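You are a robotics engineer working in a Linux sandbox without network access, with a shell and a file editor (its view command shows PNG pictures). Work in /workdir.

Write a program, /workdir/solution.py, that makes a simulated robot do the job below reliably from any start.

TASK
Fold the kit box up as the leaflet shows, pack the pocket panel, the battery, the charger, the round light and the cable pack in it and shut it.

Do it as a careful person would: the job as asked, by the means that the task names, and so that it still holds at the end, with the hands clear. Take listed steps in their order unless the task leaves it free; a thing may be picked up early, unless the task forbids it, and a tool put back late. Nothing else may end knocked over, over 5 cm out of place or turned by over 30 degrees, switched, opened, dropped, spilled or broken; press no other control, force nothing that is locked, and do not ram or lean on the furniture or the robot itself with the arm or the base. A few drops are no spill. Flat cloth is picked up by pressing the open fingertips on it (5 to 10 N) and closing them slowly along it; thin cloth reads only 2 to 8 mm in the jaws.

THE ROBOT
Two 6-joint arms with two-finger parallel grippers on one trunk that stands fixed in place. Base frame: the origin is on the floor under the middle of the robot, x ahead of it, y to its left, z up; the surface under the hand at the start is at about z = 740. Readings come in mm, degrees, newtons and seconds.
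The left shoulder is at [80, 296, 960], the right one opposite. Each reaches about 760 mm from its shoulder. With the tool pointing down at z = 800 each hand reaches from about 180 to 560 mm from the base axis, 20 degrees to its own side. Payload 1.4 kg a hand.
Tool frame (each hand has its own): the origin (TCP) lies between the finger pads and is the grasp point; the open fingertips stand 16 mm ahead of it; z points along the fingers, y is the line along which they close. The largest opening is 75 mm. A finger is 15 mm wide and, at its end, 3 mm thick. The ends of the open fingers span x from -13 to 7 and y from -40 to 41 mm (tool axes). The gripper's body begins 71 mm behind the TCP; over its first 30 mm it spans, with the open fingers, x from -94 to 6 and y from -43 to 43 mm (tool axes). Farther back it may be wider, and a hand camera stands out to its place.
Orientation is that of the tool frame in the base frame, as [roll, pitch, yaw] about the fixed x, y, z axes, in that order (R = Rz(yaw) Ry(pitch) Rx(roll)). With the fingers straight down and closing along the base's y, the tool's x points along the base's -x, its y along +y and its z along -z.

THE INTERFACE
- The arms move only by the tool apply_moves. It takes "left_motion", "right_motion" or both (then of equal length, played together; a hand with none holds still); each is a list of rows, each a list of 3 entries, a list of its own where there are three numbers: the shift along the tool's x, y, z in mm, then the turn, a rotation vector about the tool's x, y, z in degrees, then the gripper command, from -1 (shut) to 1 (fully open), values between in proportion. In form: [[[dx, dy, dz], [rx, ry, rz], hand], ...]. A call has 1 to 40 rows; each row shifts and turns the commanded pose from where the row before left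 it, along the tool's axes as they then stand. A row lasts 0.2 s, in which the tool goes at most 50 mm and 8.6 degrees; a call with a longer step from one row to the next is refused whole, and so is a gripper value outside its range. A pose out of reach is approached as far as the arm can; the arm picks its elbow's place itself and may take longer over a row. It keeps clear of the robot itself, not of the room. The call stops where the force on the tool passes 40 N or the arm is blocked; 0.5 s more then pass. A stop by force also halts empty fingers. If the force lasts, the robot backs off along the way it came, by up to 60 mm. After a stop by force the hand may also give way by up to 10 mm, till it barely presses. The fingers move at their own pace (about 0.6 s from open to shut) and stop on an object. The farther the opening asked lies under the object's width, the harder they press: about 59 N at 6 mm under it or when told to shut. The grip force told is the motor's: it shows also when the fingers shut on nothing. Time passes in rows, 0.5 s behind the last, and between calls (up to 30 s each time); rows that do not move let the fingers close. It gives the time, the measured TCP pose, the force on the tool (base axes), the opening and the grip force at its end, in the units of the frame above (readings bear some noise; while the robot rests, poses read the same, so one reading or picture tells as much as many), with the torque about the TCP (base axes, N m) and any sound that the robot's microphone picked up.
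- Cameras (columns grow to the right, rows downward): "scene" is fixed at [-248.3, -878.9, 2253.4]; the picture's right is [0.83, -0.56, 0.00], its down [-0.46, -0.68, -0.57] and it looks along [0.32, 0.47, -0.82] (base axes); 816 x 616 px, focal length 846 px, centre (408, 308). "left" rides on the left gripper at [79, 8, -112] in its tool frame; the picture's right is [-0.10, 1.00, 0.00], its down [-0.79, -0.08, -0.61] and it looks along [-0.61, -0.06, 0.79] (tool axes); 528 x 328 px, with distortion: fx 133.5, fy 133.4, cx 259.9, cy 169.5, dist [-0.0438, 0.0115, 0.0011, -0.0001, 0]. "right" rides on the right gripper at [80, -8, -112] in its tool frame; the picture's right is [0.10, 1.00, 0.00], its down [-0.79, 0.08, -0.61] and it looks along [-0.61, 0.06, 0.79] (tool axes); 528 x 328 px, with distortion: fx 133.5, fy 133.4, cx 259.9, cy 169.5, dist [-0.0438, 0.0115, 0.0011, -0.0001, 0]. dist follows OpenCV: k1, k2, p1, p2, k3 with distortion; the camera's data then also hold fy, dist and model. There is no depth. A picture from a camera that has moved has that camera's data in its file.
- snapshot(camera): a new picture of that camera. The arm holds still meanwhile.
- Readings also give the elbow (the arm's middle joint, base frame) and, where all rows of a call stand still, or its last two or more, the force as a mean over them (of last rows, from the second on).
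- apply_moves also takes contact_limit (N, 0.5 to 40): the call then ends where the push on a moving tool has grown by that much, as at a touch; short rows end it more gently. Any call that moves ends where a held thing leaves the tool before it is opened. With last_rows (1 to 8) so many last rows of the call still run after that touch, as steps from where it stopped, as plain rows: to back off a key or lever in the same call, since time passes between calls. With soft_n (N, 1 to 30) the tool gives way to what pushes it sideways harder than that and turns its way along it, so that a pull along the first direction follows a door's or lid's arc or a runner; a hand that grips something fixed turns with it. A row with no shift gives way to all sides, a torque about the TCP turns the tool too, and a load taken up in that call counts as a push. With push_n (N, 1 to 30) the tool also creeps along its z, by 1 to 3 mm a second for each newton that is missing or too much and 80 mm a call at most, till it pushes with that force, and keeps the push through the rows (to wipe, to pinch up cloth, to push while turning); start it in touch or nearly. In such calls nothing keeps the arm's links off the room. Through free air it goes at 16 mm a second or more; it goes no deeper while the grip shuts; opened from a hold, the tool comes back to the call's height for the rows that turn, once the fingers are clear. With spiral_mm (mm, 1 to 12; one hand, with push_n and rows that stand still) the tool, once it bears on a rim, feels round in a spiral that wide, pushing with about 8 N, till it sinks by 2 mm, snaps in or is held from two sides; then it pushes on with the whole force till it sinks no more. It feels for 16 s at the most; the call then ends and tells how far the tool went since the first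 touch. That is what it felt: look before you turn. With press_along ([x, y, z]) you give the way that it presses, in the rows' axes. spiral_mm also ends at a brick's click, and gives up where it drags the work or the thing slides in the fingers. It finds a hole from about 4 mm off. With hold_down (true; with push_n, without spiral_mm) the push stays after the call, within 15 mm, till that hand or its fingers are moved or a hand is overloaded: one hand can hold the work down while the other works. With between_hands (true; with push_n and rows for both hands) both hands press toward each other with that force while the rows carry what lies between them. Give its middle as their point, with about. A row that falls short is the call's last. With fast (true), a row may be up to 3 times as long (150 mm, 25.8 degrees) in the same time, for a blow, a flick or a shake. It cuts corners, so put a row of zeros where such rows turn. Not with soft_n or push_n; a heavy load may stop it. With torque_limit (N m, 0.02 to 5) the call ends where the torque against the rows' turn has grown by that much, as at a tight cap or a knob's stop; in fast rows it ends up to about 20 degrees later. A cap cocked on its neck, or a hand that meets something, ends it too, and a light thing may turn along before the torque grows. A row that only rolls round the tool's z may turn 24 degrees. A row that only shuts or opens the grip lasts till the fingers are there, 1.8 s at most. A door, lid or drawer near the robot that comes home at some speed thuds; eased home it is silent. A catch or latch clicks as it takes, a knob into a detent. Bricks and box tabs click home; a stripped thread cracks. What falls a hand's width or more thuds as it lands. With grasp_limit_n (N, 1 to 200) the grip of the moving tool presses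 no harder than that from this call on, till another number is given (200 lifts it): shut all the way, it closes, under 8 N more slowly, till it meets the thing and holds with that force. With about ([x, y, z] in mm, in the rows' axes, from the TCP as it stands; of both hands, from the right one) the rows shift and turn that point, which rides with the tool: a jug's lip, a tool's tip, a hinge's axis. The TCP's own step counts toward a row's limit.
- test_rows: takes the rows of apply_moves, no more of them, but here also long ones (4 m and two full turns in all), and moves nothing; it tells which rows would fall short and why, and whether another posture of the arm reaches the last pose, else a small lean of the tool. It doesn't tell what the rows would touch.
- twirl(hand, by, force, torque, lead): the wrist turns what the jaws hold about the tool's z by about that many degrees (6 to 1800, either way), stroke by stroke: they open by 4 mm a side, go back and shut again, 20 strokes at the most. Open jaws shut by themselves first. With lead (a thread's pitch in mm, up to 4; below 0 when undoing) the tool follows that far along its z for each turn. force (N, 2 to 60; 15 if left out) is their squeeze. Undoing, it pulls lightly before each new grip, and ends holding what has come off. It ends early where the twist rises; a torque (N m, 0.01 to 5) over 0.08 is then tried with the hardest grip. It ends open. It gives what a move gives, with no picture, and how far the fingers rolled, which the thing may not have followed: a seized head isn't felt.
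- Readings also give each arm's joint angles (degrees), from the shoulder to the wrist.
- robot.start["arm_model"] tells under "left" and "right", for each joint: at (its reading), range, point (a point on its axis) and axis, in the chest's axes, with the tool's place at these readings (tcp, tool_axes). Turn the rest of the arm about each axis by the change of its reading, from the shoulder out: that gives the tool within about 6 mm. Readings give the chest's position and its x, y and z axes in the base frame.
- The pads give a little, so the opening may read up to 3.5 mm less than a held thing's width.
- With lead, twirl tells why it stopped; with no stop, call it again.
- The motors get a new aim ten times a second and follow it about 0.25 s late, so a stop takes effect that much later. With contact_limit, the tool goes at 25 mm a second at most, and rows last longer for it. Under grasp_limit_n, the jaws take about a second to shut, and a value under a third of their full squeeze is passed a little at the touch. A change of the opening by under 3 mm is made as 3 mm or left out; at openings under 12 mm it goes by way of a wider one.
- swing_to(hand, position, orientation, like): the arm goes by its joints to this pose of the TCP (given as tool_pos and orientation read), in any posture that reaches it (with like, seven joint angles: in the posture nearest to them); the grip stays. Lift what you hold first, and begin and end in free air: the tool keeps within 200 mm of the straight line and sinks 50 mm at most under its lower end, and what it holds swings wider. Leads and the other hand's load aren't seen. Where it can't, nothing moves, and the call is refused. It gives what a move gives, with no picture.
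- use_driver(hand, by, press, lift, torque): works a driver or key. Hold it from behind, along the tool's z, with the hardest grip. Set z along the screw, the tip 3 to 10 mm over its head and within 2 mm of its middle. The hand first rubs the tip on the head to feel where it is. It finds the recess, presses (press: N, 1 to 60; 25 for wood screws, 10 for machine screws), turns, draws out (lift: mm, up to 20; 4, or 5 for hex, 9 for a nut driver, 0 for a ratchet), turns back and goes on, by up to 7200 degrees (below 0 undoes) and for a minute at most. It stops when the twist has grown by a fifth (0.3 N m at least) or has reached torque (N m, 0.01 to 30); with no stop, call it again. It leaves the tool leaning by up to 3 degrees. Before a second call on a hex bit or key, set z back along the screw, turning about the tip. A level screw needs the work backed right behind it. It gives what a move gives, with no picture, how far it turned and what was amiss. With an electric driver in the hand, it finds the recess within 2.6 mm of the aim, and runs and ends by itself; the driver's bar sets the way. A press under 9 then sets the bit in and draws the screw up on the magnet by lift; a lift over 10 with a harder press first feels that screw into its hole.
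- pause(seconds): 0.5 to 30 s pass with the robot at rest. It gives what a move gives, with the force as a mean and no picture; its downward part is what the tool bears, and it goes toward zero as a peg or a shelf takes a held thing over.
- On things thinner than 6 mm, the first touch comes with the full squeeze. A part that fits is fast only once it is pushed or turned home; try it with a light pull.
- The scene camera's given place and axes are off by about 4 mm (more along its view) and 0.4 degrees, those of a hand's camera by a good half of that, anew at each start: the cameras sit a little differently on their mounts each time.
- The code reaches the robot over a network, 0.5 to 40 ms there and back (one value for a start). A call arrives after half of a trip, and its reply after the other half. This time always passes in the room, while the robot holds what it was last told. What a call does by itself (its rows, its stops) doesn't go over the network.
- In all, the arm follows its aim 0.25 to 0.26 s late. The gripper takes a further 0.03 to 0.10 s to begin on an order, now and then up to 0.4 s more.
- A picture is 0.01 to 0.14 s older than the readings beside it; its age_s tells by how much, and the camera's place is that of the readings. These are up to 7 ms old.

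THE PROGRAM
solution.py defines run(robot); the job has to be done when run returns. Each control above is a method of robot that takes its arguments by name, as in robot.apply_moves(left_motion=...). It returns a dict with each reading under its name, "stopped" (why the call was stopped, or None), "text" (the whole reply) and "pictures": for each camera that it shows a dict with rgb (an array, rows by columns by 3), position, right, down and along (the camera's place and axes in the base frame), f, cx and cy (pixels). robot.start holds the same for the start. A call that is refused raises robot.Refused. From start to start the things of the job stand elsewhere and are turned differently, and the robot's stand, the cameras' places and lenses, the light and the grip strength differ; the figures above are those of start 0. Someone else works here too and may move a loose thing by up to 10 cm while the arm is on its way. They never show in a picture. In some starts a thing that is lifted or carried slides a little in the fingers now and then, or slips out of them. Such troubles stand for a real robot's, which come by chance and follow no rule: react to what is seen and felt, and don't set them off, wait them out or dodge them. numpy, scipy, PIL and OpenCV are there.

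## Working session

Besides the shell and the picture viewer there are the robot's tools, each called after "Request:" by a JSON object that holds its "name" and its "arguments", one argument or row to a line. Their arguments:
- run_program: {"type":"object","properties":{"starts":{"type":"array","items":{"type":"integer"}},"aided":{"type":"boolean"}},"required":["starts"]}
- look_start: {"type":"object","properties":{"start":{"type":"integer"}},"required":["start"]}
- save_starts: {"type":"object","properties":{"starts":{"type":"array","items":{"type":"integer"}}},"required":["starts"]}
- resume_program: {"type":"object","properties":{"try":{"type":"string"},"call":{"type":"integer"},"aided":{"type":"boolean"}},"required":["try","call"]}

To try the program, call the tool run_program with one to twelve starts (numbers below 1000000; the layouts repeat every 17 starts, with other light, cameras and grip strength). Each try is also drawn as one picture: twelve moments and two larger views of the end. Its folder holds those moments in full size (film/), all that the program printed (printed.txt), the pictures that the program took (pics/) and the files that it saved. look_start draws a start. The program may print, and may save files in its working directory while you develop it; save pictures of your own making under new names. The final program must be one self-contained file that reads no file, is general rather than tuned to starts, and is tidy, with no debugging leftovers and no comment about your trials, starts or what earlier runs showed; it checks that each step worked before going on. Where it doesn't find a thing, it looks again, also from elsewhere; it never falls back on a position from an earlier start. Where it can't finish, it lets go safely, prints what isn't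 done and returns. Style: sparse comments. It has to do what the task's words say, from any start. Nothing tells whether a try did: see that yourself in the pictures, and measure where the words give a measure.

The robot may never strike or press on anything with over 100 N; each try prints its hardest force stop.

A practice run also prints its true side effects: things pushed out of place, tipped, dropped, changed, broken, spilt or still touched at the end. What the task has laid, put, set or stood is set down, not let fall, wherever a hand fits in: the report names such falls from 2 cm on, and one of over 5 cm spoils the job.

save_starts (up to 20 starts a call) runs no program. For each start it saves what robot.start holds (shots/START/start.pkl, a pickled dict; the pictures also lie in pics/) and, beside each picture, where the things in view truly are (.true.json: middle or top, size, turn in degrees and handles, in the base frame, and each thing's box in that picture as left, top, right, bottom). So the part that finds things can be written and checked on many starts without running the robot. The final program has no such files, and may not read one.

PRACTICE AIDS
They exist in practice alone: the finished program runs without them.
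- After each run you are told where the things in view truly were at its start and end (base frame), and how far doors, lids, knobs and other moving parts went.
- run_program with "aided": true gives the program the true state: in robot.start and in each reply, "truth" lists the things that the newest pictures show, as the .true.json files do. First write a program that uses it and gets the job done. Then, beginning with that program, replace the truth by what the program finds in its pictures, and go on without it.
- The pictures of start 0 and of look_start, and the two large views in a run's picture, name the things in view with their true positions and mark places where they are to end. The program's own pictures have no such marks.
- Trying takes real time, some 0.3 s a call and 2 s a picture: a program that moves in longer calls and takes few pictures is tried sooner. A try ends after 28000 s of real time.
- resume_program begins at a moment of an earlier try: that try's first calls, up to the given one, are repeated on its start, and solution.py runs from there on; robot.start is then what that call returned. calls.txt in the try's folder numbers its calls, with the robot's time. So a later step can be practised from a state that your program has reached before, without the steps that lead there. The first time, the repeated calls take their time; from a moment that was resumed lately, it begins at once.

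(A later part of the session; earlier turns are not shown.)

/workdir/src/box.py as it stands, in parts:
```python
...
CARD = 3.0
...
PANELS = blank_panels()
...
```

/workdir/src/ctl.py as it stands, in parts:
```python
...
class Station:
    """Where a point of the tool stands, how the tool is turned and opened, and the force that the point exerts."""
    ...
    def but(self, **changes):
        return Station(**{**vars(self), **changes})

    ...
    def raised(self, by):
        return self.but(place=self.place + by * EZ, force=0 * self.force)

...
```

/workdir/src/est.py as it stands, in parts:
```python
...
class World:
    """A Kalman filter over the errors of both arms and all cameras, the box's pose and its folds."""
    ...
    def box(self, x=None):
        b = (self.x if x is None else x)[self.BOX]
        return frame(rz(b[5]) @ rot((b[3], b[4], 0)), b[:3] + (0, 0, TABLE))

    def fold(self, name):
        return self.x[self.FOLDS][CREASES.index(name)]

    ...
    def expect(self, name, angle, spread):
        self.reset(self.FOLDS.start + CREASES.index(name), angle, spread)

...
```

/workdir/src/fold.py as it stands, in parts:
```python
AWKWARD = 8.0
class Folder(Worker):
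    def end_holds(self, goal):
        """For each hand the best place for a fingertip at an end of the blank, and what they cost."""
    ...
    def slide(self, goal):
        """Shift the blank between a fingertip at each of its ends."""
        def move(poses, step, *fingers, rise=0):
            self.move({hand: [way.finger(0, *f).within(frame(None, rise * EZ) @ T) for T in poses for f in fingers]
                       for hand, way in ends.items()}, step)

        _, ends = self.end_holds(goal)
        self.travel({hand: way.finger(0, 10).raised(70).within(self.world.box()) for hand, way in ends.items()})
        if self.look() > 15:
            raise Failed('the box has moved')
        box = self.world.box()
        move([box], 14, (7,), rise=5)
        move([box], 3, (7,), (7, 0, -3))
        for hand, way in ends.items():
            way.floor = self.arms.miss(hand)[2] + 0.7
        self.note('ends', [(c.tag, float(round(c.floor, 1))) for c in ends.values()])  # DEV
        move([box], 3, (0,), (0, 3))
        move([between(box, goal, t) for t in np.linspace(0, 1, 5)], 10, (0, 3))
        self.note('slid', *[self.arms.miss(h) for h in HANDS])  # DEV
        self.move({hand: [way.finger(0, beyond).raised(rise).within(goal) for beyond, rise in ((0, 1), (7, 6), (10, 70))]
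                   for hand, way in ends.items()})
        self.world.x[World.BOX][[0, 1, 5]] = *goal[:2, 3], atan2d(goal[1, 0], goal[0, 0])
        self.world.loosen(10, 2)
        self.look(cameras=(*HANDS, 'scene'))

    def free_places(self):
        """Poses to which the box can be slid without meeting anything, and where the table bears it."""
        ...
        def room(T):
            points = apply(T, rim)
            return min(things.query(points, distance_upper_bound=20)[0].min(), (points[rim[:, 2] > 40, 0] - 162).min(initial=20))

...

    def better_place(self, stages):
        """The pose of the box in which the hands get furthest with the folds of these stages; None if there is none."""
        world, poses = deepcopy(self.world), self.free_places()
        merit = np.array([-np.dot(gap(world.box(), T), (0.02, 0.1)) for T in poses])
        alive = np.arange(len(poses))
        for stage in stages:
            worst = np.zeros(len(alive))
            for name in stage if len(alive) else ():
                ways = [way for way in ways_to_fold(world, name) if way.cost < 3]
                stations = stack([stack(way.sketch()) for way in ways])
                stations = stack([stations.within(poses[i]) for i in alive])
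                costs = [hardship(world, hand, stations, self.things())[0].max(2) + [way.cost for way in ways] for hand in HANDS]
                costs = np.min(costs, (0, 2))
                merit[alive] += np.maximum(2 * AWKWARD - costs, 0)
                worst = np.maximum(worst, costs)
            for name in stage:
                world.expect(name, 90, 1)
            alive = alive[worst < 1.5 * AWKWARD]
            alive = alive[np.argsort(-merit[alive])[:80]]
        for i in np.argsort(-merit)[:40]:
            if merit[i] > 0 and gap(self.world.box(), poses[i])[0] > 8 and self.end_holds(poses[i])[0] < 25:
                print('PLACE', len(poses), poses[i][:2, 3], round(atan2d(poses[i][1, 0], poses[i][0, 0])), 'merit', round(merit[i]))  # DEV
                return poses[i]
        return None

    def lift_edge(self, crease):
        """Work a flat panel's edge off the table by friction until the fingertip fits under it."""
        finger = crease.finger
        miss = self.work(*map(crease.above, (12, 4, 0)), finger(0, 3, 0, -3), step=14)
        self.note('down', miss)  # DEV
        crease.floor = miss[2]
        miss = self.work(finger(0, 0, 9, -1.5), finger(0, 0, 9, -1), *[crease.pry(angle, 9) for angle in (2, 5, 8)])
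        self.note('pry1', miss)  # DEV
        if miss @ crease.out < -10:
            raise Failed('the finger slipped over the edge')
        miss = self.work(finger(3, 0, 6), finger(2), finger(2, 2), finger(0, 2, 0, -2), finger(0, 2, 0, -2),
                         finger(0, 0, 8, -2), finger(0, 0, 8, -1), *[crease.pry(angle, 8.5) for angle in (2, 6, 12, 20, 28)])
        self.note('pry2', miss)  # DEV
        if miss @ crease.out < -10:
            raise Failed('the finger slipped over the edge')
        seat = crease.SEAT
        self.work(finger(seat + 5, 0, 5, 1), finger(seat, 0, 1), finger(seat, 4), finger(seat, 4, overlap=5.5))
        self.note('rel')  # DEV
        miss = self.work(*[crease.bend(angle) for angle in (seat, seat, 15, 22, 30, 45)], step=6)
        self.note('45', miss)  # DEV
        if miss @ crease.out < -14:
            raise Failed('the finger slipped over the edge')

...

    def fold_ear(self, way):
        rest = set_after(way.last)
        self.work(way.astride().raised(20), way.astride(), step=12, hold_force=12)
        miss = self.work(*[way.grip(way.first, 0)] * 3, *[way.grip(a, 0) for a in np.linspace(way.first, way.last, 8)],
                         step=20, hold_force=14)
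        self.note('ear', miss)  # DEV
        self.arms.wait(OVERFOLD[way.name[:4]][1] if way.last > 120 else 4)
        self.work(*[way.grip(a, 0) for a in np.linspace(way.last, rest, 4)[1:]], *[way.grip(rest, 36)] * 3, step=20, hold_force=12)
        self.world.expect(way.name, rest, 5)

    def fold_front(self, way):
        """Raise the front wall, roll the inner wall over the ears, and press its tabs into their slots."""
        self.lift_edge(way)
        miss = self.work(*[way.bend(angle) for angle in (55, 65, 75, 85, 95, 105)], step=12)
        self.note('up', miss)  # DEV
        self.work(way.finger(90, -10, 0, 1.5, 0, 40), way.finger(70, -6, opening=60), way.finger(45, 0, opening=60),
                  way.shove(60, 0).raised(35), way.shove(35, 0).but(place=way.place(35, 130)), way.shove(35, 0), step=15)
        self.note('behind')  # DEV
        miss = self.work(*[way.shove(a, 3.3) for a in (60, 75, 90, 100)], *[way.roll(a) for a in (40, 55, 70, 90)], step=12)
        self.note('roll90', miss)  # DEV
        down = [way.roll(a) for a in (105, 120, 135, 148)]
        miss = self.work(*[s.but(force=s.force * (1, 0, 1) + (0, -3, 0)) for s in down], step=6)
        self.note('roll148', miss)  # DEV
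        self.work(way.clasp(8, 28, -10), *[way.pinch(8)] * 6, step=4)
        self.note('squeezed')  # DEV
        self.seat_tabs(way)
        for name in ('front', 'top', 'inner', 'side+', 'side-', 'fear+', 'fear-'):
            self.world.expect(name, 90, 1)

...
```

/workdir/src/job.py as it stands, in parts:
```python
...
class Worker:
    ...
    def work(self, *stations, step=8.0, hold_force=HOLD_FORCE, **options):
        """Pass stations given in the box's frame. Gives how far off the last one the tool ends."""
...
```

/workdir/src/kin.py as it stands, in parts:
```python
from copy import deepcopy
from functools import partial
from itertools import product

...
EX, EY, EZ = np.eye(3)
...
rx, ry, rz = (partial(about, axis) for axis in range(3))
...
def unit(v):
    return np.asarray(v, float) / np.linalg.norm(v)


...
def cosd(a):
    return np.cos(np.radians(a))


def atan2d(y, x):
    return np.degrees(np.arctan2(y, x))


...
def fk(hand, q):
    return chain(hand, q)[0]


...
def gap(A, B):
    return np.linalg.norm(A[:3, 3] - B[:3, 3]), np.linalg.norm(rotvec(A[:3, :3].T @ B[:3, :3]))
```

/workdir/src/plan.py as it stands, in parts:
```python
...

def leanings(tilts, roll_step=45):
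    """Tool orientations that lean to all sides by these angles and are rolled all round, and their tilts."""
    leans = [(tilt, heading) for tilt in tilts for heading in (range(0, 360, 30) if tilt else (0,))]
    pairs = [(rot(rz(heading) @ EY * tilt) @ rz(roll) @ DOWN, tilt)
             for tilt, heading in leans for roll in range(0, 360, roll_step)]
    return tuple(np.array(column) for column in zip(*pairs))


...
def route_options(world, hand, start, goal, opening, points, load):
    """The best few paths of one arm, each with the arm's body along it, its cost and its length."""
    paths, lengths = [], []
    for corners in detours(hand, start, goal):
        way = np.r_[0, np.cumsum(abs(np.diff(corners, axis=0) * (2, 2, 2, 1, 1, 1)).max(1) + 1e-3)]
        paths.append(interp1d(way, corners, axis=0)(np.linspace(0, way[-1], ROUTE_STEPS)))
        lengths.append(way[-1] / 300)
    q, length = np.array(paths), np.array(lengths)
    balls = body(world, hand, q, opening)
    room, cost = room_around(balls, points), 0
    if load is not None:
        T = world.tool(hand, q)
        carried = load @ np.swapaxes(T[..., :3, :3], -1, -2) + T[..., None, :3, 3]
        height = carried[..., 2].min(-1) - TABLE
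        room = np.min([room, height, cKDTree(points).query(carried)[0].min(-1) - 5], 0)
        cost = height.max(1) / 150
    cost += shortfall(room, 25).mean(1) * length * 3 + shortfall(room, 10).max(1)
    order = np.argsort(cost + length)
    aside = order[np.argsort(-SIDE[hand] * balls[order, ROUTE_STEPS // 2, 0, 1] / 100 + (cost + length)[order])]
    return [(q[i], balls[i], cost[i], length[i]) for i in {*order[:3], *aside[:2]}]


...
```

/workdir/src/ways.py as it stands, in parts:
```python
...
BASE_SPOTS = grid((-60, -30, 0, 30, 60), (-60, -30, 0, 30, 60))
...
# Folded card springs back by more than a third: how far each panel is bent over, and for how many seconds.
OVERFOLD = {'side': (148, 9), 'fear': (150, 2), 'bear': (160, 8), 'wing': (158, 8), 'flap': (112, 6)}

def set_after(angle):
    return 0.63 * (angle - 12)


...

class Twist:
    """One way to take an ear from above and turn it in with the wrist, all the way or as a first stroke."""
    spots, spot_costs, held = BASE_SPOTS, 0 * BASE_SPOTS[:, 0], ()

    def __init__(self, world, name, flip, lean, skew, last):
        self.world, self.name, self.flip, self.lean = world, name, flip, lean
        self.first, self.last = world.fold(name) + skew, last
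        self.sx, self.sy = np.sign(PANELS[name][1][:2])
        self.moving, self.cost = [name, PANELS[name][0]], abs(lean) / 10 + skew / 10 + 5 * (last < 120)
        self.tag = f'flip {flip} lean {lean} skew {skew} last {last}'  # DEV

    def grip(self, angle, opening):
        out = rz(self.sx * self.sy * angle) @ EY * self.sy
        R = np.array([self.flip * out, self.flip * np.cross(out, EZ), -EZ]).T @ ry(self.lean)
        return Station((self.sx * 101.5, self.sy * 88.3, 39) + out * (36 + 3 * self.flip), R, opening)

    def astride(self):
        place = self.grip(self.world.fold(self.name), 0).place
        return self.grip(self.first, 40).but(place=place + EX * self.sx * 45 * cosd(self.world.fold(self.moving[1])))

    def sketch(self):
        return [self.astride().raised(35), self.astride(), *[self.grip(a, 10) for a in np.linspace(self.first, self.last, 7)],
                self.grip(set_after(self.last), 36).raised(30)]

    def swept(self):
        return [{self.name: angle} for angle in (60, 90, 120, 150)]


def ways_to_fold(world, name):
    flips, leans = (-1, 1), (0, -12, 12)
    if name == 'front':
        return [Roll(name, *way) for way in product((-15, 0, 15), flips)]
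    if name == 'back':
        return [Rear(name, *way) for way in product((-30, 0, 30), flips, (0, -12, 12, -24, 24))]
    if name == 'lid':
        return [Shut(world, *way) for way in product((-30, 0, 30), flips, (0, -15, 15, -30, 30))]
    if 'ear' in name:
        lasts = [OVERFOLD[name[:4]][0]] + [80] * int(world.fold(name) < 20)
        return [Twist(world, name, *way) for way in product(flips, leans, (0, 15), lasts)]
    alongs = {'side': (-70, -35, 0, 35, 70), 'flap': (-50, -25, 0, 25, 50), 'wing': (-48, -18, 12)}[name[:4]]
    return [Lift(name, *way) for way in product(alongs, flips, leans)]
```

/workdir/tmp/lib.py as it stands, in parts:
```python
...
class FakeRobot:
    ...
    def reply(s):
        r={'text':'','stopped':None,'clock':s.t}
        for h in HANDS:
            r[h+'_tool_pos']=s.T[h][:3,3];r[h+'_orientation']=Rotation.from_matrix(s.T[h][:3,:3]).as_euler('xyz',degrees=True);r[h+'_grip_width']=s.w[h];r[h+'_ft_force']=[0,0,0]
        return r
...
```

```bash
STAGES = (('side+', 'side-'), ('fear+', 'fear-', 'bear+', 'bear-'), ('front',), ('wing+', 'wing-'), ('flap',), ('back',))
# The least angle at which a fold that is let go counts as made.
ENOUGH = {'side': 82, 'fear': 72, 'bear': 80, 'fron': 85, 'wing': 84, 'flap': 45, 'back': 22, 'lid': 86}


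class Job(Packer):
    def unfolded(self, stage):
        return [name for name in stage if self.world.fold(name) < ENOUGH[name[:4]]]

    def plan(self, names):
        plans = []
        for name in names:
            plans.append(self.choose(name))
            if plans[-1][0] < AWKWARD:
                break
        return min(plans, key=lambda plan: plan[0])

    def fold_next(self, names, later):
        plan = self.plan(names)
        for _ in range(3):
            movable = self.world.fold('flap') < 10 and not 10 < self.world.fold('front') < 85
            goal = self.better_place([names, *later]) if plan[0] > 1.5 * AWKWARD and movable else None
            if goal is None:
                break
            self.slide(goal)
            plan = self.plan(names)
        if plan[0] > 45:
            raise Failed('the hands find no room')
        way = self.prepare(plan)
        {Lift: self.fold_flat, Twist: self.fold_ear, Roll: self.fold_front, Rear: self.fold_back, Shut: self.fold_lid}[type(way)](way)
        self.withdraw()
        self.look([way.name])
        self.mark(way.name)  # DEV

    def fold(self, stage, later=()):
        for _ in range(2 * len(stage) + 2):
            names = self.unfolded(stage)
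            if not names:
                return
            try:
                self.fold_next(names, later)
            except Failed as trouble:
                print(f'Folding {", ".join(names)}: {trouble}.')
                self.let_go()
                self.travel(mirrored(VIEWS[0]))
                self.look(names, (*HANDS, 'scene'))
        if self.unfolded(stage):
            raise Failed('a fold does not hold')

    def do(self):
        if self.table_top is None:  # DEV
            self.survey()
            self.mark('cal')  # DEV
        for k, stage in enumerate(STAGES):
            self.fold(stage, STAGES[k + 1:])
        for name in ITEMS:
            self.pack(name)
            self.mark(name)  # DEV
        self.fold(['lid'])
        self.travel(REST)
E
python3 - <<'E'
def sub(f,a,b,n=1):
    s=open(f'/workdir/{f}.py').read();assert a in s,(f,a);open(f'/workdir/{f}.py','w').write(s.replace(a,b))
sub('src/plan',"def hardship(world, hand, stations, points):","def hardship(world, hand, stations, points, spare=0):")
sub('src/plan',"    room = room_around(balls, points)\n    return shortfall(margin","    room = room_around(balls, points) + spare\n    return shortfall(margin")
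sub('src/logr',"    told = {}\n","""    def item(s, n):
        t = s.truth.get(n) if n in s.fresh else None
        return f"true {t['centre']} {t['yaw']}{' TILT%d' % t['tilt'] if t['tilt'] else ''}" if t else ''
    told = {}
""")
sub('tmp/lib',"j.look=lambda *a:100;","j.look=lambda *a,**k:0;j.mark=lambda n:0;")
sub('tmp/lib',"def pause(s,seconds)","def item(s,n): return ''\n    def pause(s,seconds)")
sub('tmp/lib',"def apply_moves(s,fast=False,**k):","def apply_moves(s,fast=False,**k):\n        n=0")
E
cat > tmp/dry.py <<'E'
import os;os.environ['OMP_NUM_THREADS']=os.environ['OPENBLAS_NUM_THREADS']='1'
exec(open('tmp/lib.py').read())
import io,contextlib,re,traceback
from multiprocessing import Pool
S=pickle.load(open('tmp/surr.pkl','rb'));WW=pickle.load(open('tmp/worlds.pkl','rb'))
def f(s):
    j=fake(Job,0,0,0);j.world.x[:68]=WW[s][0][:68];j.table_top,j.leaflet,j.table_colours,j.items=S[s];j.table_edge=MAP[j.table_top][:,0].min()
    where=dict(j.items)
    def sight(hand,name,near,reach,floor=None):
        if reach==50:return None
        if reach==60:return j.slot(name)
        return frame(where[name][:3,:3],near)
    j.sight=sight;w0=j.arms.width;j.arms.width=lambda h:max(w0(h),40*(j.world.fold('back')>20))
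    b=io.StringIO();t=time.process_time()
    def stop():raise KeyError
    j.let_go=stop
    with contextlib.redirect_stdout(b):
        try:j.do()
        except KeyError:pass
        except Exception:print(traceback.format_exc()[-600:])
    o=b.getvalue()
    o=re.sub(r'PLAN (\S+) (.).* cost (\S+)\.\d .*',r'\1:\2\3',o);o=re.sub(r'GRIP (....).* (.)(eft|ight) (\d+)\.\d (\d+).*',r'\1:\2\4',o)
    return f'{s} [{time.process_time()-t:.0f}s sim {j.arms.robot.t:.0f}] '+o.replace('\n',' ')
if __name__=='__main__':
    for o in Pool(2).imap(f,eval(sys.argv[1])):print(o,flush=True)
E
timeout 570 python3 tmp/dry.py "[3,5,9,6]"
```

```text
3 [41s sim 254] side+:l1 side-:r4 fear+:l0 fear-:l1 bear-:r8 bear-:r1 PLACE 113 [362.  70.] 0 merit 94 bear+:r1 front:l0 Folding front: the tabs did not click into their slots. 
5 [53s sim 264] side+:l6 PLACE 112 [362.  70.] -8 merit 55 side-:r7 fear-:l3 bear+:r1 bear-:r5 bear-:r1 PLACE 70 [334.  70.] -8 merit 47 fear+:l0 front:l0 Folding front: the tabs did not click into their slots. 
9 [37s sim 256] side-:r5 PLACE 126 [390.  70.] 0 merit 148 side+:l1 fear+:l0 fear-:l2 bear+:r4 bear-:r10 bear-:r1 front:l0 Folding front: the tabs did not click into their slots. 
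6 [57s sim 266] side-:r1 PLACE 184 [ 432. -210.] -156 merit 133 side+:r1 fear+:r0 fear-:r6 PLACE 126 [ 432. -154.] -156 merit 104 bear+:l5 bear+:l6 bear-:l8 PLACE 155 [ 432. -182.] -156 merit 79 PLACE 155 [ 432. -154.] -156 merit 90 PLACE 155 [ 432. -182.] -156 merit 79 bear-:r37 route cost 10.7 front:r0 route cost 12.0 reach right [-9.8 78.3 13.3 91.6  3.5 35.7] [ 511.7 -361.   812.8] Folding front: the right hand does not reach. 
```

```bash
cd /workdir && python3 - <<'E'
def sub(f,a,b,n=1):
    s=open(f'/workdir/{f}.py').read();assert a in s,(f,a);open(f'/workdir/{f}.py','w').write(s.replace(a,b))
sub('tmp/lib',"r={'text':'',","r={'heard':'click','text':'',")
sub('src/est',"    def fold(self, name):\n","""    def put_box(self, pose):
        self.x[self.BOX][[0, 1, 5]] = *pose[:2, 3], atan2d(pose[1, 0], pose[0, 0])

    def fold(self, name):
""")
sub('src/fold',"self.world.x[World.BOX][[0, 1, 5]] = *goal[:2, 3], atan2d(goal[1, 0], goal[0, 0])","self.world.put_box(goal)")
s=open('/workdir/src/fold.py').read()
a=s.index("        for i in np.argsort(-merit)[:40]:");b=s.index("    def lift_edge")
s=s[:a]+'''        return [poses[i] for i in np.argsort(-merit) if merit[i] > 0]

'''+s[b:]
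s=s.replace('''    def better_place(self, stages):
        """The pose of the box in which the hands get furthest with the folds of these stages; None if there is none."""''','''    def good_places(self, stages):
        """Poses of the box, in the order of how far the hands get there with the folds of these stages."""''')
open('/workdir/src/fold.py','w').write(s)
s=open('/workdir/src/top.py').read()
a=s.index("    def fold_next");b=s.index("        if plan[0] > 45:")
s=s[:a]+'''    def better_place(self, names, later, cost):
        """A pose of the box in which one of these folds is easier than at this cost, or None."""
        trial, best = copy(self), (cost - 3, None)
        trial.world = deepcopy(self.world)
        for pose in islice((T for T in self.good_places([names, *later]) if self.end_holds(T)[0] < 25), 8):
            trial.world.put_box(pose)
            best = min(best, (trial.plan(names)[0], pose), key=lambda pair: pair[0])
            if best[0] < AWKWARD:
                break
        print('PLACE', round(min(cost, 99)), None if best[1] is None else np.r_[best[1][:2, 3], atan2d(best[1][1, 0], best[1][0, 0])])  # DEV
        return best[1]

    def fold_next(self, names, later):
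        plan = self.plan(names)
        for _ in range(3):
            movable = self.world.fold('flap') < 10 and not 10 < self.world.fold('front') < 85
            goal = self.better_place(names, later, plan[0]) if plan[0] > 1.5 * AWKWARD and movable else None
            if goal is None:
                break
            self.slide(goal)
            plan = self.plan(names)
'''+s[b:]
open('/workdir/src/top.py','w').write(s)
sub('src/kin','from copy import deepcopy','from copy import copy, deepcopy')
sub('src/kin','import product','import islice, product')
E
timeout 578 python3 tmp/dry.py "range(17)" | sed -E 's/ +/ /g; s/\.//g; s/side/s/g; s/fear/f/g; s/bear/b/g; s/wing/w/g'
```

```text
0 [174s sim 491] s+:r3 s-:l3 f+:l1 f-:l0 b+:r5 PLACE 38 [418 126 -24] b-:r5 b-:r4 PLACE 50 [362 126 -16] PLACE 30 [320 182 8] PLACE 20 None b+:l19 front:l0 w+:r0 w-:l4 flap:r0 back:r3 pock:r5 route cost 479 batt:r110 DRAG right 314 [ 346 -20 0 ] route cost 125 batt:r95 DRAG right 313 [40 0 0] batt:r94 DRAG right 313 [40 0 0] batt:r94 DRAG right 313 [40 0 0] batt:r94 DRAG right 313 [40 0 0] batt:r94 DRAG right 313 [40 0 0] batt:r94 DRAG right 313 [20 346 0 ] batt:r94 DRAG right 313 [ 0 40 0] batt:r94 DRAG right 313 [ 0 40 0] batt:r94 DRAG right 313 [ 0 40 0] Traceback (most recent call last): File "/workdir/tmp/drypy", line 18, in f try:jdo() ~~~~^^ File "/workdir/src/toppy", line 71, in do selfpack(name) ~~~~~~~~~^^^^^^ File "/workdir/src/packpy", line 155, in pack raise Failed(f'the {name} could not be packed') Failed: the battery could not be packed 
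1 [65s sim 521] s-:l1 PLACE 99 [390 154 0] s+:l1 f+:l0 f-:l3 b-:r7 b-:r1 PLACE 33 [376 42 0] b+:r0 front:l0 w+:r0 w-:l7 flap:r0 back:r2 pock:r211 DRAG right 52 [-120 0 0] pock:r1 route cost 211 batt:r3 route cost 216 char:l98 DRAG left 40 [-120 0 0] char:l0 roun:l0 cabl:l2 lid:r0 
2 [54s sim 154] s+:l4 s-:r5 f+:l0 f-:l2 PLACE 66 [418 126 0] b-:r9 b-:r1 PLACE 99 None Folding b+: the hands find no room 
3 [54s sim 516] s+:l1 s-:r4 f+:l0 f-:l1 b-:r8 b-:r1 PLACE 99 [362 70 0] b+:r1 front:l0 w+:r1 w-:r8 flap:r0 back:r2 pock:r63 DRAG right 24 [-1039 -60 0 ] pock:r0 route cost 271 batt:r3 route cost 120 char:l5 roun:l0 cabl:l0 lid:r0 
4 [53s sim 480] s-:l3 PLACE 99 [376 -42 8] s+:r3 f+:l0 f-:l5 f-:l1 b+:r0 b-:r3 front:l0 w+:r2 w-:r6 flap:r0 back:r4 pock:r0 route cost 250 batt:r0 route cost 281 route cost 322 char:l0 roun:l3 cabl:l0 lid:r2 
5 [74s sim 512] s+:l6 PLACE 99 [362 70 -8] s-:r7 f-:l3 b+:r1 b-:r5 b-:r1 PLACE 38 [334 70 -8] f+:l0 front:l0 w+:r2 PLACE 99 [362 70 0] w-:l6 flap:r0 back:r2 pock:r1 route cost 262 batt:r3 route cost 184 route cost 222 char:l4 roun:l0 cabl:l0 lid:r0 
6 [77s sim 251] s-:r1 PLACE 99 [ 432 -210 -156] s+:r1 f+:r0 f-:r6 PLACE 21 [ 432 -154 -156] b+:l5 b+:l6 b-:l8 PLACE 49 [ 432 -210 -156] PLACE 37 None b-:r37 route cost 96 front:r0 route cost 108 reach right [-128 785 104 947 32 387] [ 5117 -389 8128] Folding front: the right hand does not reach 
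7 [68s sim 507] s-:r4 PLACE 99 [390 70 -8] s+:l4 f+:l0 f-:l1 b+:r1 b-:r5 b-:r1 front:l0 w+:r0 w-:r7 flap:r0 back:r3 pock:r83 DRAG right 40 [-1039 60 0 ] pock:r1 route cost 232 batt:r3 route cost 167 char:l0 roun:l3 cabl:l0 lid:r0 
8 [74s sim 512] s+:l3 s-:r3 f+:l0 f-:l1 b+:r5 b-:r5 b-:r3 b+:r8 front:l0 w+:r2 PLACE 99 [404 70 -8] w-:l4 flap:r0 back:r3 pock:r0 route cost 174 batt:r83 DRAG right 50 [ 0 120 0] route cost 143 batt:l7 route cost 227 route cost 168 char:l0 roun:l0 cabl:l0 lid:r0 
9 [50s sim 512] s-:r5 PLACE 99 [390 70 0] s+:l1 f+:l0 f-:l2 b+:r4 b-:r10 b-:r1 front:l0 w+:r0 w-:l5 flap:r0 back:r2 pock:r130 DRAG right 56 [-80 0 0] pock:r3 route cost 160 batt:r3 route cost 234 route cost 153 char:l4 roun:l0 cabl:l84 DRAG left 40 [-120 0 0] cabl:l1 lid:r0 
10 [41s sim 467] s+:l4 s-:l2 f+:l0 f-:l5 f-:l1 b+:r0 b-:r3 front:l0 w-:r5 w+:r9 flap:r0 back:r4 pock:r0 route cost 297 batt:r0 route cost 305 route cost 338 char:l2 roun:l1 cabl:l0 lid:r2 
11 [67s sim 508] s-:r2 PLACE 99 [376 70 0] s+:l1 f+:l0 f-:l4 b+:r0 b-:r7 b-:r1 front:l0 w+:r0 w-:l5 flap:r0 back:r2 pock:r0 route cost 247 batt:r3 route cost 133 char:l81 DRAG left 51 [-693 -40 0 ] char:l3 roun:l0 cabl:l0 lid:r0 
12 [62s sim 500] s+:l0 s-:r4 f+:l0 f-:l2 b-:r10 b-:r1 PLACE 99 [390 70 -8] b+:r1 front:l0 w+:r0 w-:r8 flap:r0 back:r3 pock:r0 route cost 214 batt:r3 route cost 147 route cost 92 char:l0 roun:l0 cabl:l128 DRAG left 51 [-80 0 0] cabl:l3 lid:r0 
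13 [80s sim 492] s-:l1 PLACE 99 [390 42 0] s+:l3 f+:l0 f-:l2 b+:r0 PLACE 13 [418 42 -8] b-:r7 b-:r1 front:l0 w+:r0 w-:l8 flap:r0 back:r2 pock:r3 route cost 242 batt:r3 route cost 191 char:l0 roun:l2 cabl:l2 lid:r0 
14 [60s sim 508] s+:r3 s-:l1 f-:l0 b+:r5 b-:r5 b-:r4 PLACE 99 [390 42 -8] f+:l0 b+:r0 front:l0 w+:r0 w-:r11 flap:r0 back:r2 pock:r1 route cost 246 batt:r3 route cost 218 char:l0 roun:l0 cabl:l3 lid:r0 
```

```bash
cd /workdir && python3 - <<'E'
def sub(f,a,b,n=1):
    s=open(f'/workdir/{f}.py').read();assert a in s,(f,a);open(f'/workdir/{f}.py','w').write(s.replace(a,b))
s=open('/workdir/src/ways.py').read()
a=s.index("class Twist:");b=s.index("def ways_to_fold")
s=s[:a]+'''class Sweep:
    """One way to push a standing ear round with the shut fingertips."""
    spots, spot_costs, held, RADIUS = BASE_SPOTS, 0 * BASE_SPOTS[:, 0], (), 38

    def __init__(self, world, name, R, tilt):
        self.world, self.name, self.R, self.last = world, name, R, OVERFOLD[name[:4]][0]
        self.sx, self.sy = np.sign(PANELS[name][1][:2])
        self.moving, self.cost = [name, PANELS[name][0]], tilt / 10
        self.tag = f'tilt {tilt} x {R[:, 0]}'  # DEV

    def push(self, angle, force=0.0, gap=0.0):
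        turn = self.sx * self.sy * angle
        out, onward, R = rz(turn) @ EY * self.sy, -rz(turn) @ EX * self.sx, self.R @ rz(-turn / 2)
        thickness = np.hypot(*(onward @ R)[:2] * (10, 6)) + CARD / 2
        place = (self.sx * 101.5, self.sy * 88.3, 50) + out * self.RADIUS - onward * (thickness + gap)
        return Station(place, R, 0, force * onward, (-3, 0, 2))

    def beside(self):
        start = self.push(self.world.fold(self.name), gap=12)
        return start.but(place=start.place + EX * self.sx * 50 * cosd(self.world.fold(self.moving[1])))

    def sketch(self):
        return [self.beside().raised(35), self.beside(), *[self.push(a, 2) for a in np.linspace(30, self.last, 4)]]

    def swept(self):
        return [{self.name: angle} for angle in (60, 90, 120, 150)]


'''+s[b:]
a=s.index("        lasts = ");b=s.index("    alongs = {")
s=s[:a]+"        return [Sweep(world, name, *way) for way in zip(*leanings((0, 20), 45, 60))]\n"+s[b:]
open('/workdir/src/ways.py','w').write(s)
sub('src/plan','def leanings(tilts, roll_step=45):','def leanings(tilts, roll_step=45, heading_step=30):')
sub('src/plan','(range(0, 360, 30) if tilt','(range(0, 360, heading_step) if tilt')
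sub('src/top','Twist','Sweep')
s=open('/workdir/src/fold.py').read()
a=s.index("    def fold_ear");b=s.index("    def fold_front")
s=s[:a]+'''    def fold_ear(self, way):
        rest, now = set_after(way.last), self.world.fold(way.name)
        miss = self.work(way.beside().raised(20), way.beside(), way.push(now, 0.5),
                         *[way.push(angle, 2) for angle in np.linspace(now + 20, way.last - 8, 8)], hold_force=14)
        last = way.push(way.last, 1.5)
        self.note('ear', miss)  # DEV
        for _ in range(round(OVERFOLD[way.name[:4]][1] / 1.5)):
            ahead = self.work(*[last] * 5, hold_force=14) @ unit(last.force)
            last = last.but(force=unit(last.force) * np.clip(np.linalg.norm(last.force) - 0.25 * ahead, 0.3, 4))
            self.note('held', round(ahead, 1), last.force)  # DEV
        self.work(*map(way.push, np.linspace(way.last - 15, rest - 5, 4)), way.push(rest - 5, gap=8), step=12, hold_force=12)
        self.world.expect(way.name, rest, 5)

'''+s[b:]
s=s.replace("        world, poses = deepcopy(self.world), self.free_places()\n        merit = np.array([-np.dot(gap(world.box(), T), (0.02, 0.1)) for T in poses])\n",
"        world, poses = deepcopy(self.world), [self.world.box(), *self.free_places()]\n        merit = np.array([10.0] + [-np.dot(gap(poses[0], T), (0.02, 0.1)) for T in poses[1:]])\n")
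open('/workdir/src/fold.py','w').write(s)
sub('src/ways',"'fear': (150, 2)","'fear': (150, 3)")
s=open('/workdir/src/top.py').read()
a=s.index("    def better_place");b=s.index("        if plan[0] > 45:")
s=s[:a]+'''    def relocate(self, names, later):
        """Slide the box to where one of these folds and many later ones are easy. False if it is best left."""
        trial, best = copy(self), (45, self.world.box())
        trial.world = deepcopy(self.world)
        for pose in islice((T for T in self.good_places([names, *later]) if self.end_holds(T)[0] < 25), 8):
            trial.world.put_box(pose)
            best = min(best, (trial.plan(names)[0], pose), key=lambda pair: pair[0])
            if best[0] < AWKWARD:
                break
        print('PLACE', round(best[0]), np.r_[best[1][:2, 3], atan2d(best[1][1, 0], best[1][0, 0])].round())  # DEV
        if np.dot(gap(self.world.box(), best[1]), (1, 3)) < 6:
            return False
        self.slide(best[1])
        return True

    def fold_next(self, names, later):
        if self.world.x[World.FOLDS].max() < 10:
            self.relocate(names, later)
        plan = self.plan(names)
        for _ in range(3):
            movable = self.world.fold('flap') < 10 and not 10 < self.world.fold('front') < 85
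            if plan[0] > 1.5 * AWKWARD and movable and self.relocate(names, later):
                plan = self.plan(names)
            else:
                break
'''+s[b:]
open('/workdir/src/top.py','w').write(s)
sub('src/plan',"    order = np.argsort(cost + length)\n","    order = np.argsort(cost + length)\n    if cost[order[0]] > 6: print('route', hand, load is not None, room[order[0]].argmin(), round(room[order[0]].min()), fk(hand, q[order[0], room[order[0]].argmin()])[:3, 3].round())  # DEV\n")
E
cat > dry.sh <<'E'
timeout 578 python3 tmp/dry.py "$1" | sed -E 's/ +/ /g; s/\.([] ])/\1/g; s/side/s/g; s/fear/f/g; s/bear/b/g; s/wing/w/g'
E
sh dry.sh "[0,2,6,3,8,5]"
```

```text
0 [76s sim 420] PLACE 4 [366 105 -28] s+:r3 s-:l3 f+:l0 f-:l0 b+:r0 b-:r2 front:l0 w+:r6 PLACE 4 [432 154 -16] w-:l3 flap:r0 back:r4 pock:r2 route right True 26 -6 [ 524 -118 846] route cost 36.5 batt:r177 DRAG right 31.9 [ 34.6 -20 0 ] route right False 16 1 [ 278 -128 911] route cost 10.9 batt:r145 DRAG right 31.8 [40 0 0] batt:r144 DRAG right 31.8 [40 0 0] batt:r144 DRAG right 31.8 [40 0 0] batt:r144 DRAG right 31.8 [40 0 0] batt:r144 DRAG right 31.8 [40 0 0] batt:r144 DRAG right 31.8 [20 34.6 0 ] batt:r144 DRAG right 31.8 [ 0 40 0] batt:r144 DRAG right 31.8 [ 0 40 0] batt:r144 DRAG right 31.8 [ 0 40 0] Traceback (most recent call last): File "/workdir/tmp/dry.py", line 18, in f try:j.do() ~~~~^^ File "/workdir/src/top.py", line 75, in do self.pack(name) ~~~~~~~~~^^^^^^ File "/workdir/src/pack.py", line 155, in pack raise Failed(f'the {name} could not be packed') Failed: the battery could not be packed 
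2 [87s sim 433] PLACE 1 [404 126 0] s+:l1 s-:r4 f+:l0 f-:l0 b+:r5 b-:r1 front:l0 w+:r0 w-:l5 flap:r0 back:r3 pock:r160 DRAG right 6.0 [-103.9 60 0 ] pock:r3 route right True 23 -3 [ 442 -102 935] route cost 21.8 batt:r107 DRAG right 31.5 [40 0 0] batt:r107 DRAG right 31.5 [40 0 0] batt:r107 DRAG right 31.5 [20 34.6 0 ] batt:r107 DRAG right 31.6 [-20 34.6 0 ] batt:r107 DRAG right 31.5 [ 0 40 0] batt:r107 DRAG right 31.5 [ 0 40 0] route right False 0 -4 [ 548 -202 823] route cost 20.0 batt:r107 DRAG right 31.5 [ -0 -40 0] batt:r107 DRAG right 31.5 [ 0 40 0] batt:r107 DRAG right 31.5 [ -0 -40 0] batt:r107 DRAG right 31.5 [ 0 40 0] Traceback (most recent call last): File "/workdir/tmp/dry.py", line 18, in f try:j.do() ~~~~^^ File "/workdir/src/top.py", line 75, in do self.pack(name) ~~~~~~~~~^^^^^^ File "/workdir/src/pack.py", line 155, in pack raise Failed(f'the {name} could not be packed') Failed: the battery could not be packed 
6 [85s sim 438] PLACE 2 [ 390 -210 -156] s+:r1 s-:r8 f+:r0 f-:r2 b+:l2 b-:l2 front:r0 w-:l4 PLACE 5 [ 404 -154 -172] w+:l4 flap:l0 back:l3 pock:r1 batt:r0 char:l102 DRAG left 31.4 [-20 34.6 0 ] char:l101 DRAG left 31.4 [ 0 40 0] char:l101 DRAG left 31.4 [ 0 40 0] char:l101 DRAG left 31.4 [34.6 20 0 ] char:l101 DRAG left 31.4 [34.6 20 0 ] char:l101 DRAG left 31.4 [20 34.6 0 ] char:l101 DRAG left 31.4 [-34.6 20 0 ] char:l101 DRAG left 31.4 [-20 34.6 0 ] char:l101 DRAG left 31.4 [-20 34.6 0 ] char:l101 DRAG left 31.6 [-34.6 20 0 ] Traceback (most recent call last): File "/workdir/tmp/dry.py", line 18, in f try:j.do() ~~~~^^ File "/workdir/src/top.py", line 75, in do self.pack(name) ~~~~~~~~~^^^^^^ File "/workdir/src/pack.py", line 155, in pack raise Failed(f'the {name} could not be packed') Failed: the charger could not be packed 
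3 [68s sim 504] PLACE 2 [417 105 -3] s+:l1 s-:r4 f+:l0 f-:l0 b+:r4 b-:r1 front:l0 w+:r1 w-:l4 flap:r0 back:r3 pock:r83 DRAG right 3.2 [-69.3 -40 0 ] pock:r1 route right True 23 -3 [ 455 -141 920] route cost 25.1 batt:r106 DRAG right 31.5 [40 0 0] batt:r106 DRAG right 31.5 [40 0 0] batt:r106 DRAG right 31.5 [ 0 40 0] batt:r106 DRAG right 31.5 [ 0 40 0] batt:r106 DRAG right 31.5 [ 0 40 0] batt:r106 DRAG right 31.5 [-34.6 20 0 ] batt:r106 DRAG right 10.5 [-80 0 0] batt:l6 route left False 29 -14 [ 269 -191 842] route cost 68.8 route left True 4 -10 [ 268 -183 853] route cost 46.0 char:l5 roun:l0 cabl:l0 lid:r0 
8 [44s sim 485] PLACE 7 [390 70 -8] s+:l6 s-:r4 f+:l0 f-:l0 b+:r2 b-:r0 front:l0 w+:r1 w-:r8 flap:r0 back:r3 pock:r0 route right True 24 -2 [ 454 -190 891] route cost 21.3 batt:r80 DRAG right 5.0 [ 0 120 0] batt:l33 DRAG right 5.7 [103.9 -60 0 ] batt:r4 char:l0 roun:l0 cabl:l0 lid:r0 
5 [61s sim 485] PLACE 6 [307 -6 3] s+:l6 PLACE 7 [362 70 -8] s-:r7 f+:l2 f-:l1 b+:r2 b-:r0 front:l0 PLACE 2 [348 70 -8] w+:r1 PLACE 6 [362 70 0] w-:l6 flap:r0 back:r2 pock:r1 route right True 22 -4 [ 403 -154 934] route cost 26.2 batt:r3 route right False 6 -2 [ 420 -145 916] route cost 18.4 route right True 23 -2 [ 489 -142 900] route cost 22.2 char:l4 roun:l0 cabl:l0 lid:r0 
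```

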